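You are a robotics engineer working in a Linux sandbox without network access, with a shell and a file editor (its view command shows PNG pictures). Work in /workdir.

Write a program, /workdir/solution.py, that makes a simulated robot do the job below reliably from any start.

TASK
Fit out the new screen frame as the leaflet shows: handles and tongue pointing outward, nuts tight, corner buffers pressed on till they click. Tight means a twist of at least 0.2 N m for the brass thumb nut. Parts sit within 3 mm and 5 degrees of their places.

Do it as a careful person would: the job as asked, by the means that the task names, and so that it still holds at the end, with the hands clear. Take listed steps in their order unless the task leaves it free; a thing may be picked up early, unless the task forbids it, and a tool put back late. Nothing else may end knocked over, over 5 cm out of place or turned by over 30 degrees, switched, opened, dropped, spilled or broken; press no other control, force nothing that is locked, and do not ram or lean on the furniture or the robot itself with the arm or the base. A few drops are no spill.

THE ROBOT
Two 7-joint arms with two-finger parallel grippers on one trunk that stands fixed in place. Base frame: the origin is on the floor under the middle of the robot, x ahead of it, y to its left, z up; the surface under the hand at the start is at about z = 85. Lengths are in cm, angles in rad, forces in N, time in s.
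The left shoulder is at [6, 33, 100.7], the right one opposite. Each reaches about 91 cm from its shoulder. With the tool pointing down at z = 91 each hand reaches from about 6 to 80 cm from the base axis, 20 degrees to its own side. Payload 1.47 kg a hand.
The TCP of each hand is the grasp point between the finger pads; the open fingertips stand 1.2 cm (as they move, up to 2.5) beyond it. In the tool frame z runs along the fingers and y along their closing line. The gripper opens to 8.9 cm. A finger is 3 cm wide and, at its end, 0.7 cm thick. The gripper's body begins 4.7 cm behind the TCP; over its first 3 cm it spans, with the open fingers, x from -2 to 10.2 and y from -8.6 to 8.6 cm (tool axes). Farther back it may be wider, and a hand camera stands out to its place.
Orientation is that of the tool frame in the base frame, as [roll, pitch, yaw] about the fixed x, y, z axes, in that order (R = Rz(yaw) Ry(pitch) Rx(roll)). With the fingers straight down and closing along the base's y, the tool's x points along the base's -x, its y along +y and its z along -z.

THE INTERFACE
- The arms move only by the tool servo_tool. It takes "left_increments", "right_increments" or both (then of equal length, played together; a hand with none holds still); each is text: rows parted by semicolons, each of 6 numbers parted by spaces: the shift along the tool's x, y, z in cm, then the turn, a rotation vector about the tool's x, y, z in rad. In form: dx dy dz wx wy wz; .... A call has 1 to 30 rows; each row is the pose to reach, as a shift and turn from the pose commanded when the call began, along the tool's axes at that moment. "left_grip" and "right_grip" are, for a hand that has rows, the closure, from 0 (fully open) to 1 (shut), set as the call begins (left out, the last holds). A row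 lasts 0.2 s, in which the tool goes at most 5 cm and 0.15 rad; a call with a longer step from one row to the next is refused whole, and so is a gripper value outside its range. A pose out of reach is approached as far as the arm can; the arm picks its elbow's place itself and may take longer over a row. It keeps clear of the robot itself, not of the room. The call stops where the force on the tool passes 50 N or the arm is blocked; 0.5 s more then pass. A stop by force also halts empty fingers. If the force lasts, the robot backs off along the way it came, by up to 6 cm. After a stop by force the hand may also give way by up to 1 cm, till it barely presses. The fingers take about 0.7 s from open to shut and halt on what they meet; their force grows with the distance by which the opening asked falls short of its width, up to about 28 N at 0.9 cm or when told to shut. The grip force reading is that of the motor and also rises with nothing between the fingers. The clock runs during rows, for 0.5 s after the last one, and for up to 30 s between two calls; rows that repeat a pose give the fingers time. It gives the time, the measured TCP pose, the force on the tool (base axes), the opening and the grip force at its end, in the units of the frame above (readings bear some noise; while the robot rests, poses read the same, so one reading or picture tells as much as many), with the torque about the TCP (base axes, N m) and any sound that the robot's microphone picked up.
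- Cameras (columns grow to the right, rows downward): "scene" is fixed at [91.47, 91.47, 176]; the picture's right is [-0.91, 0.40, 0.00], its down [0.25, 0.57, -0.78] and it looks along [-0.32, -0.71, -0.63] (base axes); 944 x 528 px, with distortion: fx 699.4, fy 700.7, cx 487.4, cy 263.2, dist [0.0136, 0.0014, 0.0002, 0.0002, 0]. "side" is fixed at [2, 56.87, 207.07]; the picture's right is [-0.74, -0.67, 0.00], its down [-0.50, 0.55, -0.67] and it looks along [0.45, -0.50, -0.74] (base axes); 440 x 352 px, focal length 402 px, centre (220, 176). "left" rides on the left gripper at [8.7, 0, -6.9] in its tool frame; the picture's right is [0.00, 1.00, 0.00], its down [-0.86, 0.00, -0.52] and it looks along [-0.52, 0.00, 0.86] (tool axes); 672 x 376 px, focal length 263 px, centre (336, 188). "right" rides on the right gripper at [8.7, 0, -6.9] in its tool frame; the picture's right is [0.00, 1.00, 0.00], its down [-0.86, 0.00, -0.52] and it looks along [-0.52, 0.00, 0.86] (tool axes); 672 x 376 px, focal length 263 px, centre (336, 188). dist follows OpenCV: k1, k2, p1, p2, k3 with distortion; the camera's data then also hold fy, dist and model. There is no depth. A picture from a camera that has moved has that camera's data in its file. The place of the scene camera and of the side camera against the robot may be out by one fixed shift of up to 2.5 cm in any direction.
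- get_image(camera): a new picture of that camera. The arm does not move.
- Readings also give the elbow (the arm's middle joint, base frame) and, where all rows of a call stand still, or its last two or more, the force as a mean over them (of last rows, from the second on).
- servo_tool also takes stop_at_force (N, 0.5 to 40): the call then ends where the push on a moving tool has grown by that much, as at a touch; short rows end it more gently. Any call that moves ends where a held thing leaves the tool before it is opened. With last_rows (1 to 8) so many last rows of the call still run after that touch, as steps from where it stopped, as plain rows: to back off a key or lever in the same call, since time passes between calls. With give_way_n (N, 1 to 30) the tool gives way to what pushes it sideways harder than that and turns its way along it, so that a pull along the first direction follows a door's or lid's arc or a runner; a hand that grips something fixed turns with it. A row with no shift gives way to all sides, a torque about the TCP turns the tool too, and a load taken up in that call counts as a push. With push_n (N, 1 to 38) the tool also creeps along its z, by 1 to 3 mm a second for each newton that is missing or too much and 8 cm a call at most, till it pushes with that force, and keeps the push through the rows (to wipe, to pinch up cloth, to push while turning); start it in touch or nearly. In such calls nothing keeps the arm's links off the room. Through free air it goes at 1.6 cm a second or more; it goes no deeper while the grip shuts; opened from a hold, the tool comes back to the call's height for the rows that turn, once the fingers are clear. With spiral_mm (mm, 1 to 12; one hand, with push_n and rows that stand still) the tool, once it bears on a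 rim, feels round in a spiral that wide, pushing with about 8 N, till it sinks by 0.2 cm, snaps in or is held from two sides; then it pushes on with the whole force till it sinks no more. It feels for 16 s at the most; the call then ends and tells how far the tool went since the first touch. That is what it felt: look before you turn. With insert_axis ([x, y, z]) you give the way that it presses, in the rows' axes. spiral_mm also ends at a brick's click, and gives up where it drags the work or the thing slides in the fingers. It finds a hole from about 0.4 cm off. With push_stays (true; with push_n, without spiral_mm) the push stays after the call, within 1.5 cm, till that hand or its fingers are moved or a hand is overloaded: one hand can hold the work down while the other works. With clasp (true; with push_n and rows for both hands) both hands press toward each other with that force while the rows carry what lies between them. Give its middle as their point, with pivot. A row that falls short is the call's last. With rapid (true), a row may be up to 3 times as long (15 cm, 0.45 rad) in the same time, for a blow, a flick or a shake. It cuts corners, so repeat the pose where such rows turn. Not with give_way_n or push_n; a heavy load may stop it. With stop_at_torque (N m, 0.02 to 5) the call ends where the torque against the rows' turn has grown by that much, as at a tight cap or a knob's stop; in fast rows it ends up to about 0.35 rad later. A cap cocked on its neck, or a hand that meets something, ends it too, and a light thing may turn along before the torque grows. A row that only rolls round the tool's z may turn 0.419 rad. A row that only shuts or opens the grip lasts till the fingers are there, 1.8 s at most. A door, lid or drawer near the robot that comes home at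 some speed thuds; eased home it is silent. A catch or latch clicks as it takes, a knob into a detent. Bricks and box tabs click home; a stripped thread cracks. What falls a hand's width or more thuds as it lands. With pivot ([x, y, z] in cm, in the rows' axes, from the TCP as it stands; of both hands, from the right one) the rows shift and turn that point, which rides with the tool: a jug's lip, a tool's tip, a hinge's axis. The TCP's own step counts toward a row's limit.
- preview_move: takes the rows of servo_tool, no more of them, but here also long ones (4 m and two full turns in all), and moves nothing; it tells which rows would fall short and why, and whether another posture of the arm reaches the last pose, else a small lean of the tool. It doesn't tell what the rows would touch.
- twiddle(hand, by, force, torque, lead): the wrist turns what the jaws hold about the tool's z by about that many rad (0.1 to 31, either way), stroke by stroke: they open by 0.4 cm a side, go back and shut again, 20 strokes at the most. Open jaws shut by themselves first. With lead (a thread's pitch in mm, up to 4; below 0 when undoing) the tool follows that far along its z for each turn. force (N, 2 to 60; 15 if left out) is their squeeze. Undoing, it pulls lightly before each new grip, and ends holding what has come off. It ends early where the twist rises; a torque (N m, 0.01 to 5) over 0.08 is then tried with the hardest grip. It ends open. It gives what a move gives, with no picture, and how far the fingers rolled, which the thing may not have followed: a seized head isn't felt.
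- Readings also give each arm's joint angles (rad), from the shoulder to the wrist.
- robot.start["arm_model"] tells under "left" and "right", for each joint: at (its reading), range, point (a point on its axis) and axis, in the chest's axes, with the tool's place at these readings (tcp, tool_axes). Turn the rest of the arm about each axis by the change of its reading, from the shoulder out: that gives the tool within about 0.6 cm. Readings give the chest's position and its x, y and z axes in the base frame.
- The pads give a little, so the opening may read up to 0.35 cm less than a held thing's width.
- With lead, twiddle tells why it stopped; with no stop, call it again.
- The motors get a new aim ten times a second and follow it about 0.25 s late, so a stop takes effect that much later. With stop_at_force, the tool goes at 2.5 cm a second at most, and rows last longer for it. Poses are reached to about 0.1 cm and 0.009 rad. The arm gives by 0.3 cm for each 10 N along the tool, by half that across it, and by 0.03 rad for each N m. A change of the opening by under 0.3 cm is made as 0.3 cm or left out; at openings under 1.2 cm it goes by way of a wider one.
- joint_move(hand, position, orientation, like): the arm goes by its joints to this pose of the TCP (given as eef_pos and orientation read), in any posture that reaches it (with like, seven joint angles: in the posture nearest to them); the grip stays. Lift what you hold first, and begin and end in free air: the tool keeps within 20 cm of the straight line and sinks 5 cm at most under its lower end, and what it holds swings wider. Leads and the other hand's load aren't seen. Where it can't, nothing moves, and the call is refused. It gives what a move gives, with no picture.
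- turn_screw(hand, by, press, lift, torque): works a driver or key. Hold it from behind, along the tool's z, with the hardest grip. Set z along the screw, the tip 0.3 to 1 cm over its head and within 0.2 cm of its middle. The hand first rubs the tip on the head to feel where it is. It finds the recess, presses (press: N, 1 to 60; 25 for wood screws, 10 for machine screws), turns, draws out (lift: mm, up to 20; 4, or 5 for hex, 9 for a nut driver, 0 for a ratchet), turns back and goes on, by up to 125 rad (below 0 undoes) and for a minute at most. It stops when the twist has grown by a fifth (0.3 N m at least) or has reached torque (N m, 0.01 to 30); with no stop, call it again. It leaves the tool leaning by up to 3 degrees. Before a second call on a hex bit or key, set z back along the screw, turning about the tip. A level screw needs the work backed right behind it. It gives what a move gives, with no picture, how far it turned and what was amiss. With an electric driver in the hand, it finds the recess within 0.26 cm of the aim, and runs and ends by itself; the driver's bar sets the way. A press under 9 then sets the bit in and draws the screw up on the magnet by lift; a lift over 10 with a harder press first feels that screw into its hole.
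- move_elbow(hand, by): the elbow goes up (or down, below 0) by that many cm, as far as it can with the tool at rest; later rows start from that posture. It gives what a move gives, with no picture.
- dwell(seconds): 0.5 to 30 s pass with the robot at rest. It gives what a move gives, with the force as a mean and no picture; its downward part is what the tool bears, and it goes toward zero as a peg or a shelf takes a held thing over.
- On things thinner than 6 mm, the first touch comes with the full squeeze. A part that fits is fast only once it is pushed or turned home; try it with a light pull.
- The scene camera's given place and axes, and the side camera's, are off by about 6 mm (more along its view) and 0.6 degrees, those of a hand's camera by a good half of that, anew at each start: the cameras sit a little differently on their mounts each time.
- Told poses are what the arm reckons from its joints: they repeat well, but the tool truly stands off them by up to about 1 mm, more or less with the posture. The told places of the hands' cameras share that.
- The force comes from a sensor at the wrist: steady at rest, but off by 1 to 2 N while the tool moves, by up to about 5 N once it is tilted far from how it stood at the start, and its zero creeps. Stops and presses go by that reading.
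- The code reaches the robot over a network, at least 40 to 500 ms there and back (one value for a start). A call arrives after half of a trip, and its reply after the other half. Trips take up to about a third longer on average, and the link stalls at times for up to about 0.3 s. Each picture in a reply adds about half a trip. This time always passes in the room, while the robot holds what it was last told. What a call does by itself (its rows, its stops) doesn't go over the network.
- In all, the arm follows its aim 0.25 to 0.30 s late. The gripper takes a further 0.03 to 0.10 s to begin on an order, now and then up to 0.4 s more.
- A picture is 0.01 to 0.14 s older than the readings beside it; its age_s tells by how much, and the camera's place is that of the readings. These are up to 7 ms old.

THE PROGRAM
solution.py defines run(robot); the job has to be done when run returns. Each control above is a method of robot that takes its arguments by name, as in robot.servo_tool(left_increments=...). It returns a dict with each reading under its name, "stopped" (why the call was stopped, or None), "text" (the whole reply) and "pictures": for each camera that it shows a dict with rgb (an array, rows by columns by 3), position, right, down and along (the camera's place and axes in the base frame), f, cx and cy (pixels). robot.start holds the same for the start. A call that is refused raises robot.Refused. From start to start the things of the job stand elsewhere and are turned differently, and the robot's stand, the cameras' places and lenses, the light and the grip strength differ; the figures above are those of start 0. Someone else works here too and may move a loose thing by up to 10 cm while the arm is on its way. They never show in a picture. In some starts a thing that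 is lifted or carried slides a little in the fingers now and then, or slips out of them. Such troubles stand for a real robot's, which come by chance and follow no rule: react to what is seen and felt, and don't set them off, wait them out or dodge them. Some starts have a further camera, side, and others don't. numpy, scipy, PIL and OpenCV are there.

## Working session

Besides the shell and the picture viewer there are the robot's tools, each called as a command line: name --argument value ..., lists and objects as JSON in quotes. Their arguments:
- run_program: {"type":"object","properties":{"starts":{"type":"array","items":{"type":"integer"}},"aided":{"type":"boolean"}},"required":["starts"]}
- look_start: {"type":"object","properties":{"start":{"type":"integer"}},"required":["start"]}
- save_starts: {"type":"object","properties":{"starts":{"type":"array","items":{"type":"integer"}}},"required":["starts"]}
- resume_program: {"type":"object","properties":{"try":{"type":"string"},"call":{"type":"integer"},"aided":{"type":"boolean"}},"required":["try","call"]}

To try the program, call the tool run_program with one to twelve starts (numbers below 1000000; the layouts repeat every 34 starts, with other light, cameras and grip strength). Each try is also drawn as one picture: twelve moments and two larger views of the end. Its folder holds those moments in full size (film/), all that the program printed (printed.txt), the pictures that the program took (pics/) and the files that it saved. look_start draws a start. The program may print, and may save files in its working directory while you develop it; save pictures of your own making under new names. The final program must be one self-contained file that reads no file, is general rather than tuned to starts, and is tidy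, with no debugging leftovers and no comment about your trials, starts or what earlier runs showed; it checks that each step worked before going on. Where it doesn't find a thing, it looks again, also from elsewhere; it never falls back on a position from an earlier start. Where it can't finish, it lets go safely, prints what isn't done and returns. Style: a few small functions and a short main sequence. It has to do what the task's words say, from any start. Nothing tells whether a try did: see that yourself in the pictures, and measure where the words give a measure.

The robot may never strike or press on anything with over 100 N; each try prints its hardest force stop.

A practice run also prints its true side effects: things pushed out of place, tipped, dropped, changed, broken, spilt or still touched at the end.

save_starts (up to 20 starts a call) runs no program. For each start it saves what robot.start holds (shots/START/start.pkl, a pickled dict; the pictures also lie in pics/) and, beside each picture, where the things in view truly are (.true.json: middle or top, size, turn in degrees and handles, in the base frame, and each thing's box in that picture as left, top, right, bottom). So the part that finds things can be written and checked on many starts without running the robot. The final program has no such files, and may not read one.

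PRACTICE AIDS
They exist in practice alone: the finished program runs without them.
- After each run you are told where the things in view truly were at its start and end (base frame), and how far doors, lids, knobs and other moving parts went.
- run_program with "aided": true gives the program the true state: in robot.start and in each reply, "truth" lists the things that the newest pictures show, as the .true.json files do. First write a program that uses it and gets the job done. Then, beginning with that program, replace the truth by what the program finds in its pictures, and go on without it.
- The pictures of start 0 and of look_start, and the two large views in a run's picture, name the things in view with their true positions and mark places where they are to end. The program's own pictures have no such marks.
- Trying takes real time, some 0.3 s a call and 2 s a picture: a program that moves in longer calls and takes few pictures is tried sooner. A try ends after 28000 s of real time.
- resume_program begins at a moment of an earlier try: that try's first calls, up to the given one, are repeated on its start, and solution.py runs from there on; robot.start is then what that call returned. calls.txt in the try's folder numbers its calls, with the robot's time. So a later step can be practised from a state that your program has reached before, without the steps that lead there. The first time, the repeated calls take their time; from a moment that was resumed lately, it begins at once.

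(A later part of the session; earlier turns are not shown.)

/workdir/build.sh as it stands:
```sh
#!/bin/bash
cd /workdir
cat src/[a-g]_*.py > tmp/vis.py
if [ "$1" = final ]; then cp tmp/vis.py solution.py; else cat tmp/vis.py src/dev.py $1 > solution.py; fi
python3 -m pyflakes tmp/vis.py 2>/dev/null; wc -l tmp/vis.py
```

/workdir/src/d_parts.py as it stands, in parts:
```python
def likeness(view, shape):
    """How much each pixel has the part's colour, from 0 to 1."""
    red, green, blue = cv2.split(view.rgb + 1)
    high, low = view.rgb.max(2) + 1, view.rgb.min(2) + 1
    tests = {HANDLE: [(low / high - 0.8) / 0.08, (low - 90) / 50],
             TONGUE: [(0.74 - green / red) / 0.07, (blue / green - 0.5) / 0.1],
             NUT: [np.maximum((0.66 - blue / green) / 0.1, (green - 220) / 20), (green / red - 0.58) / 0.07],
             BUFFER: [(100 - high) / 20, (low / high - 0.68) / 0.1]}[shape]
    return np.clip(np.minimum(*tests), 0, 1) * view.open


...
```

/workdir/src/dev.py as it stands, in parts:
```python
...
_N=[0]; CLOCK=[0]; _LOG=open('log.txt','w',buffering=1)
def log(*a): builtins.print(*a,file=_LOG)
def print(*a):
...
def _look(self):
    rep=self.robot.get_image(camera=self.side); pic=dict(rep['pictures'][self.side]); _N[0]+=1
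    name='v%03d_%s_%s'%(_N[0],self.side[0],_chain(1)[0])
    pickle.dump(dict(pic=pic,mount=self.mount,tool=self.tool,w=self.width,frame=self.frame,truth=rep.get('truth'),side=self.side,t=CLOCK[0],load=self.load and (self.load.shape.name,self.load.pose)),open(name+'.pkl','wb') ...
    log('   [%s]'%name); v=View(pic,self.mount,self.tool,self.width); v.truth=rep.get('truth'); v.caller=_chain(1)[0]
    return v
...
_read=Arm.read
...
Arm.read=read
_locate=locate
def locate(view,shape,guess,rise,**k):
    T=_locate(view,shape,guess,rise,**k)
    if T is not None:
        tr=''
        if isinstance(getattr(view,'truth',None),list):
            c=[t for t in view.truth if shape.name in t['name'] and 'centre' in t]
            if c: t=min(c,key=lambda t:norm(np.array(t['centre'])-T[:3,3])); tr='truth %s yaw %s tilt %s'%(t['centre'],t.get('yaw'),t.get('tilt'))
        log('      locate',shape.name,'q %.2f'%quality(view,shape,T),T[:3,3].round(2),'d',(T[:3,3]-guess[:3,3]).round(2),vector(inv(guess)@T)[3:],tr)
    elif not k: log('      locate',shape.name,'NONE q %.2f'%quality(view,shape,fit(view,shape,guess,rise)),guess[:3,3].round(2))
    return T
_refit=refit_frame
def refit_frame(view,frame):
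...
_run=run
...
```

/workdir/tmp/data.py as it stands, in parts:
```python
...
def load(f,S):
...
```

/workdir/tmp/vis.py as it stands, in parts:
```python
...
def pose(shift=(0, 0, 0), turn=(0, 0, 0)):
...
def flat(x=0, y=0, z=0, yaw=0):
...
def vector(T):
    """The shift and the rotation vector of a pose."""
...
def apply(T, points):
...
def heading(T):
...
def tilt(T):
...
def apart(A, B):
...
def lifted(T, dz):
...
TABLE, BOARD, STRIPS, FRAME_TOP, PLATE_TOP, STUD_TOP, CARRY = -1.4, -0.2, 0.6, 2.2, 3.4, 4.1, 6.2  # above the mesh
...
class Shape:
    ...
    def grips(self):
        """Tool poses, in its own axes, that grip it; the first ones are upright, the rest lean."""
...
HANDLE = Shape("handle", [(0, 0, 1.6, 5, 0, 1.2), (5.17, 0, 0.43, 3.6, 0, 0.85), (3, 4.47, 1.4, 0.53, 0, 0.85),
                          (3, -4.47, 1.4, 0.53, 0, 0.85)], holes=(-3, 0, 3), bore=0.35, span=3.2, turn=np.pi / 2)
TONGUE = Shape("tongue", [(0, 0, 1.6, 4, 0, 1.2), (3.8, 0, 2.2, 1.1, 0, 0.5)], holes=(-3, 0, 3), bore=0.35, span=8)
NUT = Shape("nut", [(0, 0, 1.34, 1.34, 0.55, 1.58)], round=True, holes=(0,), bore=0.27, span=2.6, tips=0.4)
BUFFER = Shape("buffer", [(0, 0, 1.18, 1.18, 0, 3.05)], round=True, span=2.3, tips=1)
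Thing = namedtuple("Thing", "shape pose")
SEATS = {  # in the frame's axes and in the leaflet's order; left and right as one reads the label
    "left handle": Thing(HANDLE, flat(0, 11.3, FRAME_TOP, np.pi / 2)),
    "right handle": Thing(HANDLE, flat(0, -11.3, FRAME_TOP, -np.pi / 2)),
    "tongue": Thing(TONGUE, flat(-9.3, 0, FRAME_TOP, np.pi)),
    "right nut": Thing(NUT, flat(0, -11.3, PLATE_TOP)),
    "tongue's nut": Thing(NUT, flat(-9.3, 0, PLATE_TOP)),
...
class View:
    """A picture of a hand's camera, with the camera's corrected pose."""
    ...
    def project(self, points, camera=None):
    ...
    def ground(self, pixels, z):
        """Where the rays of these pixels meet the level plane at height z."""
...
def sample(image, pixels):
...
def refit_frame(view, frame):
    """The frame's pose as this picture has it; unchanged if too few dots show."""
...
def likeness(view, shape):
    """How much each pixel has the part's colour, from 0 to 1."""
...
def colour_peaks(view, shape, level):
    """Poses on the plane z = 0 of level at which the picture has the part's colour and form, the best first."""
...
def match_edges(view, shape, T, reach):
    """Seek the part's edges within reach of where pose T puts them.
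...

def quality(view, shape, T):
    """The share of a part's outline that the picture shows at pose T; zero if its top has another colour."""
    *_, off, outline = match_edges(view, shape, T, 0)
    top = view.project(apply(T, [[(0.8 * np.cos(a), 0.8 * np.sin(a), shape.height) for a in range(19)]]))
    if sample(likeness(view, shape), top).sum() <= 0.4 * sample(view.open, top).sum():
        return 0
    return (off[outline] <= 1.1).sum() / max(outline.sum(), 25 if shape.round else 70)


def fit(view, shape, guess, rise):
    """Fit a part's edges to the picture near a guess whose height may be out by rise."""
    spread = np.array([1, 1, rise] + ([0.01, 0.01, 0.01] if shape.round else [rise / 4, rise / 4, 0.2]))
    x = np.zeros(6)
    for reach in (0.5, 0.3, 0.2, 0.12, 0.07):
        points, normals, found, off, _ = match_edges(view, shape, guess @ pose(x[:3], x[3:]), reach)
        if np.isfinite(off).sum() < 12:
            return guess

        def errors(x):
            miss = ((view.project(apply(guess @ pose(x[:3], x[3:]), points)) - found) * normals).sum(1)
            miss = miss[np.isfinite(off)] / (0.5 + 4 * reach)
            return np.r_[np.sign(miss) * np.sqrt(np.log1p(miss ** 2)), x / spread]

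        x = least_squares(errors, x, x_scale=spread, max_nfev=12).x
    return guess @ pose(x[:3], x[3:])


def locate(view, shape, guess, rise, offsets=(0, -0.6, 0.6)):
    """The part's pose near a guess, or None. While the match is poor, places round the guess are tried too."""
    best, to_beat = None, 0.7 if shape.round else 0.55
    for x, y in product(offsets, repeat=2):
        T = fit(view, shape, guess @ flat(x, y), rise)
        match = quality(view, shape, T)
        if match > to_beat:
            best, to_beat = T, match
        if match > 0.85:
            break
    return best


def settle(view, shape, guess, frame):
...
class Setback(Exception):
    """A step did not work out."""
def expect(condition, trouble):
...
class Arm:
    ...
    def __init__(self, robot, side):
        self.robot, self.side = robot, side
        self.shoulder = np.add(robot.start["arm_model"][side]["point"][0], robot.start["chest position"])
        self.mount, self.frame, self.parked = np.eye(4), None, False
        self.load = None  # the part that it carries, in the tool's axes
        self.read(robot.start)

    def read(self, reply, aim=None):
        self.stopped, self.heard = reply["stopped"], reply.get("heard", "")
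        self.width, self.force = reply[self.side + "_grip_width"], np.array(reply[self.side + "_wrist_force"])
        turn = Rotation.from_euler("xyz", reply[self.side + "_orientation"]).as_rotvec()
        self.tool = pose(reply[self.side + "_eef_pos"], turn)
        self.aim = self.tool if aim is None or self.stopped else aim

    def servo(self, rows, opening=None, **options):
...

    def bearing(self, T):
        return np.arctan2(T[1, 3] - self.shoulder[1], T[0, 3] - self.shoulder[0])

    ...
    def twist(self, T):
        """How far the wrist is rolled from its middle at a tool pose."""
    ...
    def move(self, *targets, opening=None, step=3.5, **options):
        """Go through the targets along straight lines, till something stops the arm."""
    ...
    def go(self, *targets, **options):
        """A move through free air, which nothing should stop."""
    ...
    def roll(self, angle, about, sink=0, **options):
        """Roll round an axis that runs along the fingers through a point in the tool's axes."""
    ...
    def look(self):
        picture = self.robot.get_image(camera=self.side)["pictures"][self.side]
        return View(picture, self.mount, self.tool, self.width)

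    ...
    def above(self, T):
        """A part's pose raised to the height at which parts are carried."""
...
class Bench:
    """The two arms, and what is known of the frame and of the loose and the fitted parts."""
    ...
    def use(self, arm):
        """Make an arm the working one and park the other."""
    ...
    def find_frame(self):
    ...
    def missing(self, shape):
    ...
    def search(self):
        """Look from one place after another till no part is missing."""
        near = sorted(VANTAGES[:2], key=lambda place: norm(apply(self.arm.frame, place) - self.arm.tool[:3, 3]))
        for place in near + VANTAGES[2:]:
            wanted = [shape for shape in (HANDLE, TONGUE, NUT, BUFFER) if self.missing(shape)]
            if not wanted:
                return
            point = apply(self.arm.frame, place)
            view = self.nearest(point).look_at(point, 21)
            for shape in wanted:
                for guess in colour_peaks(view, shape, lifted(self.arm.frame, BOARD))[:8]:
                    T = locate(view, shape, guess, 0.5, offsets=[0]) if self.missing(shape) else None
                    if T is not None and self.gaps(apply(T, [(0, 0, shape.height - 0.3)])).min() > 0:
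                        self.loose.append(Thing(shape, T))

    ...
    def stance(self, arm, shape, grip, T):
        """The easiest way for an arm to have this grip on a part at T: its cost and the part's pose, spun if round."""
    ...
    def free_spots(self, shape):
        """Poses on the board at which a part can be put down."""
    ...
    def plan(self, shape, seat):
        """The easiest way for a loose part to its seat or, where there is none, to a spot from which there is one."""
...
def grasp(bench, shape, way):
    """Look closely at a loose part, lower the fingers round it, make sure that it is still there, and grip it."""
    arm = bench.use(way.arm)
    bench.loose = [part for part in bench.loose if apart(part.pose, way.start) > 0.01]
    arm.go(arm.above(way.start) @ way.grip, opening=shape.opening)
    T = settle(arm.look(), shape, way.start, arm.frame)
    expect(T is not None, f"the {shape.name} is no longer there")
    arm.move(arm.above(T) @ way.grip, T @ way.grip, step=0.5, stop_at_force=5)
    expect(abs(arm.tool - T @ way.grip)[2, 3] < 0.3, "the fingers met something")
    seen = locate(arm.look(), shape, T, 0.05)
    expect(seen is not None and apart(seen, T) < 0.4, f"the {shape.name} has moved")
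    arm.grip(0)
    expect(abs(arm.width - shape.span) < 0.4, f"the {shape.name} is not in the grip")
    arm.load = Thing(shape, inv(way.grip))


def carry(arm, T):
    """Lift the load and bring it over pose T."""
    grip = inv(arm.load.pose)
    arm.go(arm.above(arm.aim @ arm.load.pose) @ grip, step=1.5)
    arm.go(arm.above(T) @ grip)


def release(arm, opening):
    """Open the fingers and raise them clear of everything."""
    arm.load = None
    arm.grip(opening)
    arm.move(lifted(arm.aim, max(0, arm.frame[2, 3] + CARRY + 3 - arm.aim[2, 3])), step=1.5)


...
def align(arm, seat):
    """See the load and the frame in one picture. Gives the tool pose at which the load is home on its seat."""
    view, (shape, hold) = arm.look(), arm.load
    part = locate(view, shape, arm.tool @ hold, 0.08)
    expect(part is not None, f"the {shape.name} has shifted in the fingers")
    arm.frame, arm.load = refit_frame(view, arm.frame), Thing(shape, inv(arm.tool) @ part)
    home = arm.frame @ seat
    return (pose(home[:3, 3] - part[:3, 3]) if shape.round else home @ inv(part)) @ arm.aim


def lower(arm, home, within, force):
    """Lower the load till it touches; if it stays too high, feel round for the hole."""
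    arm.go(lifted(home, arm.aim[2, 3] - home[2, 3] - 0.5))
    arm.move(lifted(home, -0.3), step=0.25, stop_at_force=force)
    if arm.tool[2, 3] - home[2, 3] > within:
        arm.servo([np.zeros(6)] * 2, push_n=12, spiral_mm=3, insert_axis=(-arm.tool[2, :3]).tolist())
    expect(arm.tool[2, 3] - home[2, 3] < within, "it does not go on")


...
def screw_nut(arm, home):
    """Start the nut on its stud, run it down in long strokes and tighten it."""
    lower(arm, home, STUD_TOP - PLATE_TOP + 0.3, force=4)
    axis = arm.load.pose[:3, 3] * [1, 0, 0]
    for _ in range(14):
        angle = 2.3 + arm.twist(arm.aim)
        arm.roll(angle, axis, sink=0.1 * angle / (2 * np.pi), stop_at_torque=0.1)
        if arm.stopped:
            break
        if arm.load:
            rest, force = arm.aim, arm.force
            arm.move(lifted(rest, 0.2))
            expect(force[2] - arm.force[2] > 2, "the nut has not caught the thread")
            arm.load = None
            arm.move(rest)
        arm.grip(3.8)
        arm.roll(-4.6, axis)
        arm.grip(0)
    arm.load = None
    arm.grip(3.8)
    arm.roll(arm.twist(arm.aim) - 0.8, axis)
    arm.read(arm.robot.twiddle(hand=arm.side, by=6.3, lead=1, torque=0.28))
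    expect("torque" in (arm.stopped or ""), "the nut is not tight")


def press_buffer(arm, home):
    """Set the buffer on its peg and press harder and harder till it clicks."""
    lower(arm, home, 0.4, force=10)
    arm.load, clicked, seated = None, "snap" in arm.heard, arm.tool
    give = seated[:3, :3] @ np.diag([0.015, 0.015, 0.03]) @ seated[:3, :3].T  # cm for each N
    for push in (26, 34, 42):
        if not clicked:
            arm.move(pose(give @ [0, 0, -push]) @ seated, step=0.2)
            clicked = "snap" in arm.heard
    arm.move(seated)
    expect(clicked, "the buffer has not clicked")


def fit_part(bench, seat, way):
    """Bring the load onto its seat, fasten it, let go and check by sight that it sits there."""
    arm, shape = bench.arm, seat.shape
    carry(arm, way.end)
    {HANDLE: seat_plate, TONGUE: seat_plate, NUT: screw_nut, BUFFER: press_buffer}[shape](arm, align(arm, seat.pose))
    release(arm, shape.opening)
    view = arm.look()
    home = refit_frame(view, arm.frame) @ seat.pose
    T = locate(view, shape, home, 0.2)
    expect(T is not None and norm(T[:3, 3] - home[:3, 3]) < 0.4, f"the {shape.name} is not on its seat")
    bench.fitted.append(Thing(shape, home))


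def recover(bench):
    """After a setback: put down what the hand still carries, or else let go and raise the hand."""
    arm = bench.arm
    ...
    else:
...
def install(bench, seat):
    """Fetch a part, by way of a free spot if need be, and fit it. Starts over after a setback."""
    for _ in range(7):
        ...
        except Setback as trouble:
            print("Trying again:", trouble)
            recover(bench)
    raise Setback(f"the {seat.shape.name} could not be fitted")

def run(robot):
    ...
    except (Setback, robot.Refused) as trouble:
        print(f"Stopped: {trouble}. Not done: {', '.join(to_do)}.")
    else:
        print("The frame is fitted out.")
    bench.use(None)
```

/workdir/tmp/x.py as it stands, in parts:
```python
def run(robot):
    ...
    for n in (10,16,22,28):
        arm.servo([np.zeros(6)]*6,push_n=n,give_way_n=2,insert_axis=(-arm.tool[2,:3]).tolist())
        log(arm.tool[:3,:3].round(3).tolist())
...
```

```bash
cd /workdir; python3 - <<'E'
s=open('src/d_parts.py').read()
s=s[:s.index('def quality')]+'''def quality(view, shape, T):
    """The share of a part's outline that the picture shows at pose T; zero if its top has another colour."""
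    *_, off, outline = match_edges(view, shape, T, 0)
    rims = shape.rims[shape.rims[:, 6] == 0]
    top = view.project(apply(T, [np.c_[rims[:, :2] - 0.4 * rims[:, 4:6], rims[:, 3]]]))
    if (sample(likeness(view, shape), top) > 0.3).sum() <= 0.7 * sample(view.open, top).sum():
        return 0
    return (off[outline] <= 1.1).sum() / max(outline.sum(), 25 if shape.round else 70)


def fit(view, shape, guess, play):
    """Fit a part's edges to the picture near a guess, which may be out by play: sideways and in height."""
    spread = np.array([play[0], *play] + ([0.01] * 3 if shape.round else [play[1] / 4, play[1] / 4, 0.2]))
    x = np.zeros(6)
    for reach in (0.5, 0.3, 0.2, 0.12, 0.07):
        points, normals, found, off, _ = match_edges(view, shape, guess @ pose(x[:3], x[3:]), reach)
        if np.isfinite(off).sum() < 12:
            return guess

        def errors(x):
            miss = ((view.project(apply(guess @ pose(x[:3], x[3:]), points)) - found) * normals).sum(1)
            miss = miss[np.isfinite(off)] / (0.5 + 4 * reach)
            return np.r_[np.sign(miss) * np.sqrt(np.log1p(miss ** 2)), x / spread]

        x = least_squares(errors, x, x_scale=spread, max_nfev=12).x
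    return guess @ pose(x[:3], x[3:])


def locate(view, shape, guesses, play):
    """The pose of the part that matches the picture best near one of the guesses, or None."""
    best, to_beat = None, 0.75 if shape.round else 0.6
    for guess in guesses:
        T = fit(view, shape, guess, play)
        match = quality(view, shape, T)
        if match > to_beat:
            best, to_beat = T, match
        if match > 0.85:
            break
    return best


def around(T):
    return [T @ flat(x, y) for x, y in product((0, -0.6, 0.6), repeat=2)]


def settle(view, shape, guess, frame):
    """Locate a part at rest. If it lies level, it is put at the height of the surface that bears it."""
    T = locate(view, shape, around(guess), (1, 0.5))
    if T is None or tilt(T) > 0.07:
        return T
    levels = frame[2, 3] + np.array([TABLE, BOARD, FRAME_TOP, PLATE_TOP] + [STRIPS] * (not shape.round))
    level = levels[abs(levels - T[2, 3]).argmin()]
    if abs(level - T[2, 3]) > 0.6:
        return T
    return fit(view, shape, flat(*view.ground(view.project([T[:3, 3]]), level)[0], heading(T)), (1, 0.005))
'''
open('src/d_parts.py','w').write(s)

s=open('src/e_arm.py').read()
s=s.replace('''        self.load = None  # the part that it carries, in the tool's axes
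''','''        self.load = None  # the part that it carries, in the tool's axes
        self.clicked = False
''')
s=s.replace('''        self.stopped, self.heard = reply["stopped"], reply.get("heard", "")
''','''        self.stopped, self.clicked = reply["stopped"], self.clicked or "snap" in reply.get("heard", "")
''')
s=s.replace('''    def bearing(self, T):''','''    def push(self, force, rows, **options):
        """Bear straight down with this force."""
        self.servo([np.zeros(6)] * rows, push_n=force, insert_axis=(-self.tool[2, :3]).tolist(), **options)

    def bearing(self, T):''')
s=s.replace('''        picture = self.robot.get_image(camera=self.side)["pictures"][self.side]
        return View(picture, self.mount, self.tool, self.width)''','''        reply = self.robot.get_image(camera=self.side)
        self.read(reply)
        return View(reply["pictures"][self.side], self.mount, self.tool, self.width)''')
open('src/e_arm.py','w').write(s)

s=open('src/f_bench.py').read()
s=s.replace('''                for guess in colour_peaks(view, shape, lifted(self.arm.frame, BOARD))[:8]:
                    T = locate(view, shape, guess, 0.5, offsets=[0]) if self.missing(shape) else None
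''','''                seats = [self.arm.frame @ seat.pose for seat in SEATS.values() if seat.shape is shape]
                for guess in seats + colour_peaks(view, shape, lifted(self.arm.frame, BOARD))[:8]:
                    play = 1, 0.5 if guess[2, 3] < point[2] else 0.05
                    T = locate(view, shape, [guess], play) if self.missing(shape) else None
''')
open('src/f_bench.py','w').write(s)
E
cat > src/g_steps.py <<'E'

# ---------------------------------------------------------------- the steps

def grasp(bench, shape, way):
    """Look closely at a loose part, lower the fingers round it, make sure that it is still there, and grip it."""
    arm = bench.use(way.arm)
    bench.loose = [part for part in bench.loose if apart(part.pose, way.start) > 0.01]
    arm.go(arm.above(way.start) @ way.grip, opening=shape.opening)
    T = settle(arm.look(), shape, way.start, arm.frame)
    expect(T is not None, f"the {shape.name} is no longer there")
    arm.move(arm.above(T) @ way.grip, T @ way.grip, step=0.5, stop_at_force=5)
    expect(abs(arm.tool - T @ way.grip)[2, 3] < 0.3, "the fingers met something")
    seen = locate(arm.look(), shape, [T], (1, 0.005))
    expect(seen is not None and apart(seen, T) < 0.4, f"the {shape.name} has moved")
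    arm.grip(0)
    seen = locate(arm.look(), shape, [T], (1, 0.005))
    expect(seen is not None and abs(arm.width - shape.span) < 0.4, f"the {shape.name} is not in the grip")
    arm.load, arm.clicked = Thing(shape, inv(arm.tool) @ seen), False


def carry(arm, T):
    """Lift the load and bring it over pose T."""
    grip = inv(arm.load.pose)
    arm.go(arm.above(arm.aim @ arm.load.pose) @ grip, step=1.5)
    arm.go(arm.above(T) @ grip)


def release(arm, opening):
    """Open the fingers and raise them clear of everything."""
    arm.load = None
    arm.grip(opening)
    arm.move(lifted(arm.aim, max(0, arm.frame[2, 3] + CARRY + 3.5 - arm.aim[2, 3])), step=1.5)


def put_down(bench, spot):
    arm, (shape, hold) = bench.arm, bench.arm.load
    carry(arm, spot)
    arm.move(lifted(spot, -0.6) @ inv(hold), step=0.4, stop_at_force=4)
    bench.loose.append(Thing(shape, spot))
    release(arm, shape.opening)


def align(arm, seat):
    """See the load and the frame in one picture. Gives the tool pose at which the load is home on its seat."""
    view, (shape, hold) = arm.look(), arm.load
    slid = [lifted(arm.tool @ hold, -down) for down in (0, 0.4, 0.8, 1.2)]
    part = locate(view, shape, slid, (0.005 if shape.round else 0.3, 0.5))
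    expect(part is not None, f"the {shape.name} has shifted in the fingers")
    arm.frame, arm.load = refit_frame(view, arm.frame), Thing(shape, inv(arm.tool) @ part)
    home = arm.frame @ seat
    return (pose(home[:3, 3] - part[:3, 3]) if shape.round else home @ inv(part)) @ arm.tool


def lower(arm, home):
    """Lower the load till it touches. While it stays too high, push it on, and then feel round for the hole."""
    within = {NUT: STUD_TOP - PLATE_TOP + 0.3, BUFFER: 0.5}.get(arm.load.shape, 0.3)
    arm.go(lifted(home, arm.aim[2, 3] - home[2, 3] - 0.5))
    arm.move(lifted(home, -0.3), step=0.25, stop_at_force=4 if arm.load.shape is NUT else 7)
    for options in ({"rows": 10, "give_way_n": 2}, {"rows": 2, "spiral_mm": 3}):
        if arm.tool[2, 3] - home[2, 3] > within:
            arm.push(10, **options)
            arm.push(1.5, 8, give_way_n=1.5)
    expect(arm.tool[2, 3] - home[2, 3] < within, f"the {arm.load.shape.name} does not go on")


def screw_nut(arm):
    """Start the nut on its stud, run it down in long strokes and tighten it."""
    axis = arm.load.pose[:3, 3] * [1, 0, 0]
    slid = arm.load.pose[2, 3] - NUT.grips[0][2, 3]
    for _ in range(14):
        angle = 2.3 + arm.twist(arm.aim)
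        arm.roll(angle, axis, sink=0.1 * angle / (2 * np.pi), stop_at_torque=0.1)
        if arm.stopped:
            break
        if arm.load:
            rest, force = arm.aim, arm.force
            arm.move(lifted(rest, 0.3))
            expect(force[2] - arm.force[2] > 1.8, "the nut has not caught the thread")
            arm.load = None
            arm.move(rest)
        arm.grip(3.8)
        arm.roll(-4.6, axis, sink=slid)
        arm.grip(0)
        slid = 0
    arm.load = None
    arm.grip(3.8)
    arm.roll(arm.twist(arm.aim) - 0.8, axis)
    arm.read(arm.robot.twiddle(hand=arm.side, by=6.3, lead=1, torque=0.28))
    expect("torque" in (arm.stopped or ""), "the nut is not tight")


def press_buffer(arm):
    """Press the buffer harder and harder till it clicks, then ease off."""
    arm.load = None
    for force in (12, 18, 24, 30, 36):
        if not arm.clicked:
            arm.push(force, 7, give_way_n=2)
    arm.push(1.5, 12, give_way_n=1.5)


def fit_part(bench, seat, way):
    """Bring the load onto its seat, fasten it, let go and check by sight that it sits there."""
    arm, shape = bench.arm, seat.shape
    on_already = shape.round and apart(way.start, way.end) < 0.5
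    if not on_already:
        carry(arm, way.end)
        lower(arm, align(arm, seat.pose))
    if shape is NUT:
        screw_nut(arm)
    if shape is BUFFER:
        press_buffer(arm)
        expect(arm.clicked or on_already, "the buffer has not clicked")
    release(arm, shape.opening)
    view = arm.look()
    home = refit_frame(view, arm.frame) @ seat.pose
    T = locate(view, shape, [home], (0.3, 0.1))
    expect(T is not None and norm(T[:3, 3] - home[:3, 3]) < 0.4, f"the {shape.name} is not on its seat")
    bench.fitted.append(Thing(shape, home))


def recover(bench):
    """After a setback: put down what the hand still carries, or else let go and raise the hand."""
    arm = bench.arm
    if arm.load and arm.width > 1:
        shape, grip = arm.load.shape, inv(arm.load.pose)
        stances = [bench.stance(arm, shape, grip, spot) for spot in bench.free_spots(shape)]
        put_down(bench, min(stances, key=lambda stance: stance[0])[1])
    else:
        release(arm, min(arm.width + 1, 8.9))


def install(bench, seat):
    """Fetch a part, by way of a free spot if need be, and fit it. Starts over after a setback."""
    for _ in range(7):
        try:
            bench.search()
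            home = bench.arm.frame @ seat.pose
            way = bench.plan(seat.shape, home)
            grasp(bench, seat.shape, way)
            if apart(way.end, home) < 0.01:
                return fit_part(bench, seat, way)
            put_down(bench, way.end)
        except Setback as trouble:
            print("Trying again:", trouble)
            recover(bench)
    raise Setback(f"the {seat.shape.name} could not be fitted")


def run(robot):
    bench, to_do = Bench(robot), list(SEATS)
    try:
        bench.find_frame()
        while to_do:
            install(bench, SEATS[to_do[0]])
            del to_do[0]
    except (Setback, robot.Refused) as trouble:
        print(f"Stopped: {trouble}. Not done: {', '.join(to_do)}.")
    else:
        print("The frame is fitted out.")
    bench.use(None)
E
python3 - <<'E'
s=open('/workdir/src/dev.py').read()
s=s.replace("pic=dict(rep['pictures'][self.side]); _N[0]+=1","pic=dict(rep['pictures'][self.side]); _N[0]+=1; _read(self,rep)")
a=s.index('_locate=locate'); b=s.index('_refit=')
s=s[:a]+'''_locate=locate
def locate(view,shape,guesses,play):
    T=_locate(view,shape,guesses,play); guess=guesses[0]
    if T is not None:
        tr=''
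        if isinstance(getattr(view,'truth',None),list):
            c=[t for t in view.truth if shape.name in t['name'] and 'centre' in t]
            if c: t=min(c,key=lambda t:norm(np.array(t['centre'])-T[:3,3])); tr='truth %s yaw %s tilt %s'%(t['centre'],t.get('yaw'),t.get('tilt'))
        log('      locate',shape.name,'q %.2f'%quality(view,shape,T),T[:3,3].round(2),'d',(T[:3,3]-guess[:3,3]).round(2),vector(inv(guess)@T)[3:],tr)
    elif view.caller!='look_at': log('      locate',shape.name,'NONE q %.2f'%quality(view,shape,fit(view,shape,guess,play)),guess[:3,3].round(2))
    return T
'''+s[b:]
open('/workdir/src/dev.py','w').write(s)
E
./build.sh
cat > tmp/t.py <<'E'
import sys,time,glob,pickle; sys.path[:0]=['/workdir/tmp']
import vis as S; from vis import *; from data import *; from mont import sheet
np.set_printoptions(precision=2,suppress=True,linewidth=200)
SH={s.name:s for s in (HANDLE,TONGUE,NUT,BUFFER)}
def share(view,shape,T):
    rims = shape.rims[shape.rims[:, 6] == 0]
    top = view.project(apply(T, [np.c_[rims[:, :2] - 0.4 * rims[:, 4:6], rims[:, 3]]]))
    return (sample(likeness(view, shape), top) > 0.3).sum()/sample(view.open, top).sum()
for f in sorted(glob.glob('runs/017*/v*align.pkl')):
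    v=load(f,S); n,h=pickle.load(open(f,'rb'))['load']; sh=SH[n]
    r=max(((T:=fit(v,sh,lifted(v.tool@h,-d),(.3,.5))),quality(v,sh,T)) [::-1][:1]+(share(v,sh,T),(T-v.tool@h)[:3,3].round(2).tolist()) for d in (0,.4,.8))
    print(v.name[9:],n,np.array(r[:2]),r[2],end=' | ')
print()
out=[]
for s in range(12,24):
  for k in ('006_l','007_l','013_r','014_r'):
    v=load(f'runs/016_start{s}/v{k}_run.pkl',S)
    for name,(sh,P) in SEATS.items():
        T=fit(v,sh,v.frame@P,(1,.05)); q=quality(v,sh,T)
        if q>.3: out.append((round(q,2),s,k,name))
print(sorted(out)[::-1][:10])
E
python3 tmp/t.py 2>&1 | cut -c1-3000
```

```text
763 tmp/vis.py
12/v014_l_align handle [0.92 0.78] [0.1, -0.06, -0.08] | 12/v018_l_align handle [0.92 0.97] [0.01, -0.03, 0.13] | 12/v022_r_align tongue [0.93 0.94] [-0.01, 0.02, -0.04] | 13/v014_l_align handle [0.93 0.84] [0.08, 0.0, -0.08] | 13/v018_l_align handle [0.94 0.99] [0.0, 0.06, 0.04] | 13/v022_r_align tongue [0.96 0.9 ] [-0.13, 0.07, 0.0] | 13/v026_r_align nut [0.93 1.  ] [-0.03, -0.1, 0.05] | 13/v030_r_align nut [0.95 1.  ] [-0.03, -0.0, -0.11] | 13/v036_l_align nut [0.98 1.  ] [0.13, 0.02, -0.08] | 13/v040_l_align buffer [1. 1.] [-0.01, 0.02, -0.26] | 13/v044_r_align buffer [1. 1.] [-0.04, -0.13, -0.22] | 13/v048_r_align buffer [0.96 1.  ] [0.1, 0.04, 0.24] | 13/v051_r_align buffer [0.88 1.  ] [0.19, 0.14, 0.58] | 13/v054_r_align buffer [0.88 1.  ] [0.11, 0.13, 0.53] | 13/v057_r_align buffer [0.76 1.  ] [0.02, 0.08, 0.21] | 13/v060_r_align buffer [0.8 1. ] [0.07, 0.09, 0.31] | 13/v063_r_align buffer [0.84 1.  ] [0.02, -0.05, -0.25] | 14/v014_l_align handle [0.94 0.81] [0.09, 0.02, -0.68] | 14/v017_l_align handle [0.93 0.78] [0.05, 0.02, -0.07] | 14/v021_l_align handle [0.96 0.92] [-0.02, 0.05, -0.04] | 14/v025_r_align tongue [0.98 1.  ]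 [0.05, -0.0, -0.02] | 14/v032_r_align nut [0.91 1.  ] [0.04, -0.02, -0.02] | 14/v036_r_align nut [0.86 1.  ] [-0.08, -0.08, -0.15] | 14/v042_l_align nut [0.9 1. ] [-0.21, 0.14, -0.1] | 14/v046_l_align buffer [1. 1.] [-0.12, 0.06, -0.05] | 14/v050_l_align buffer [0.64 1.  ] [0.43, -0.2, 1.39] | 14/v053_l_align buffer [0.88 1.  ] [0.12, -0.17, 0.51] | 14/v056_l_align buffer [0.68 0.99] [0.42, -0.04, 1.29] | 14/v059_l_align buffer [0.76 1.  ] [0.29, -0.03, 0.76] | 14/v062_l_align buffer [0.52 1.  ] [0.4, -0.16, 1.34] | 14/v065_l_align buffer [0.68 1.  ] [0.07, -0.01, -0.34] | 
[]
```

```bash
cd /workdir; sed -i 's|(low - 90) / 50\]|(low - 70) / 40]|; s|<= 0.7 \* sample(view.open|<= 0.65 * sample(view.open|' src/d_parts.py; ./build.sh
```

```text
763 tmp/vis.py
```

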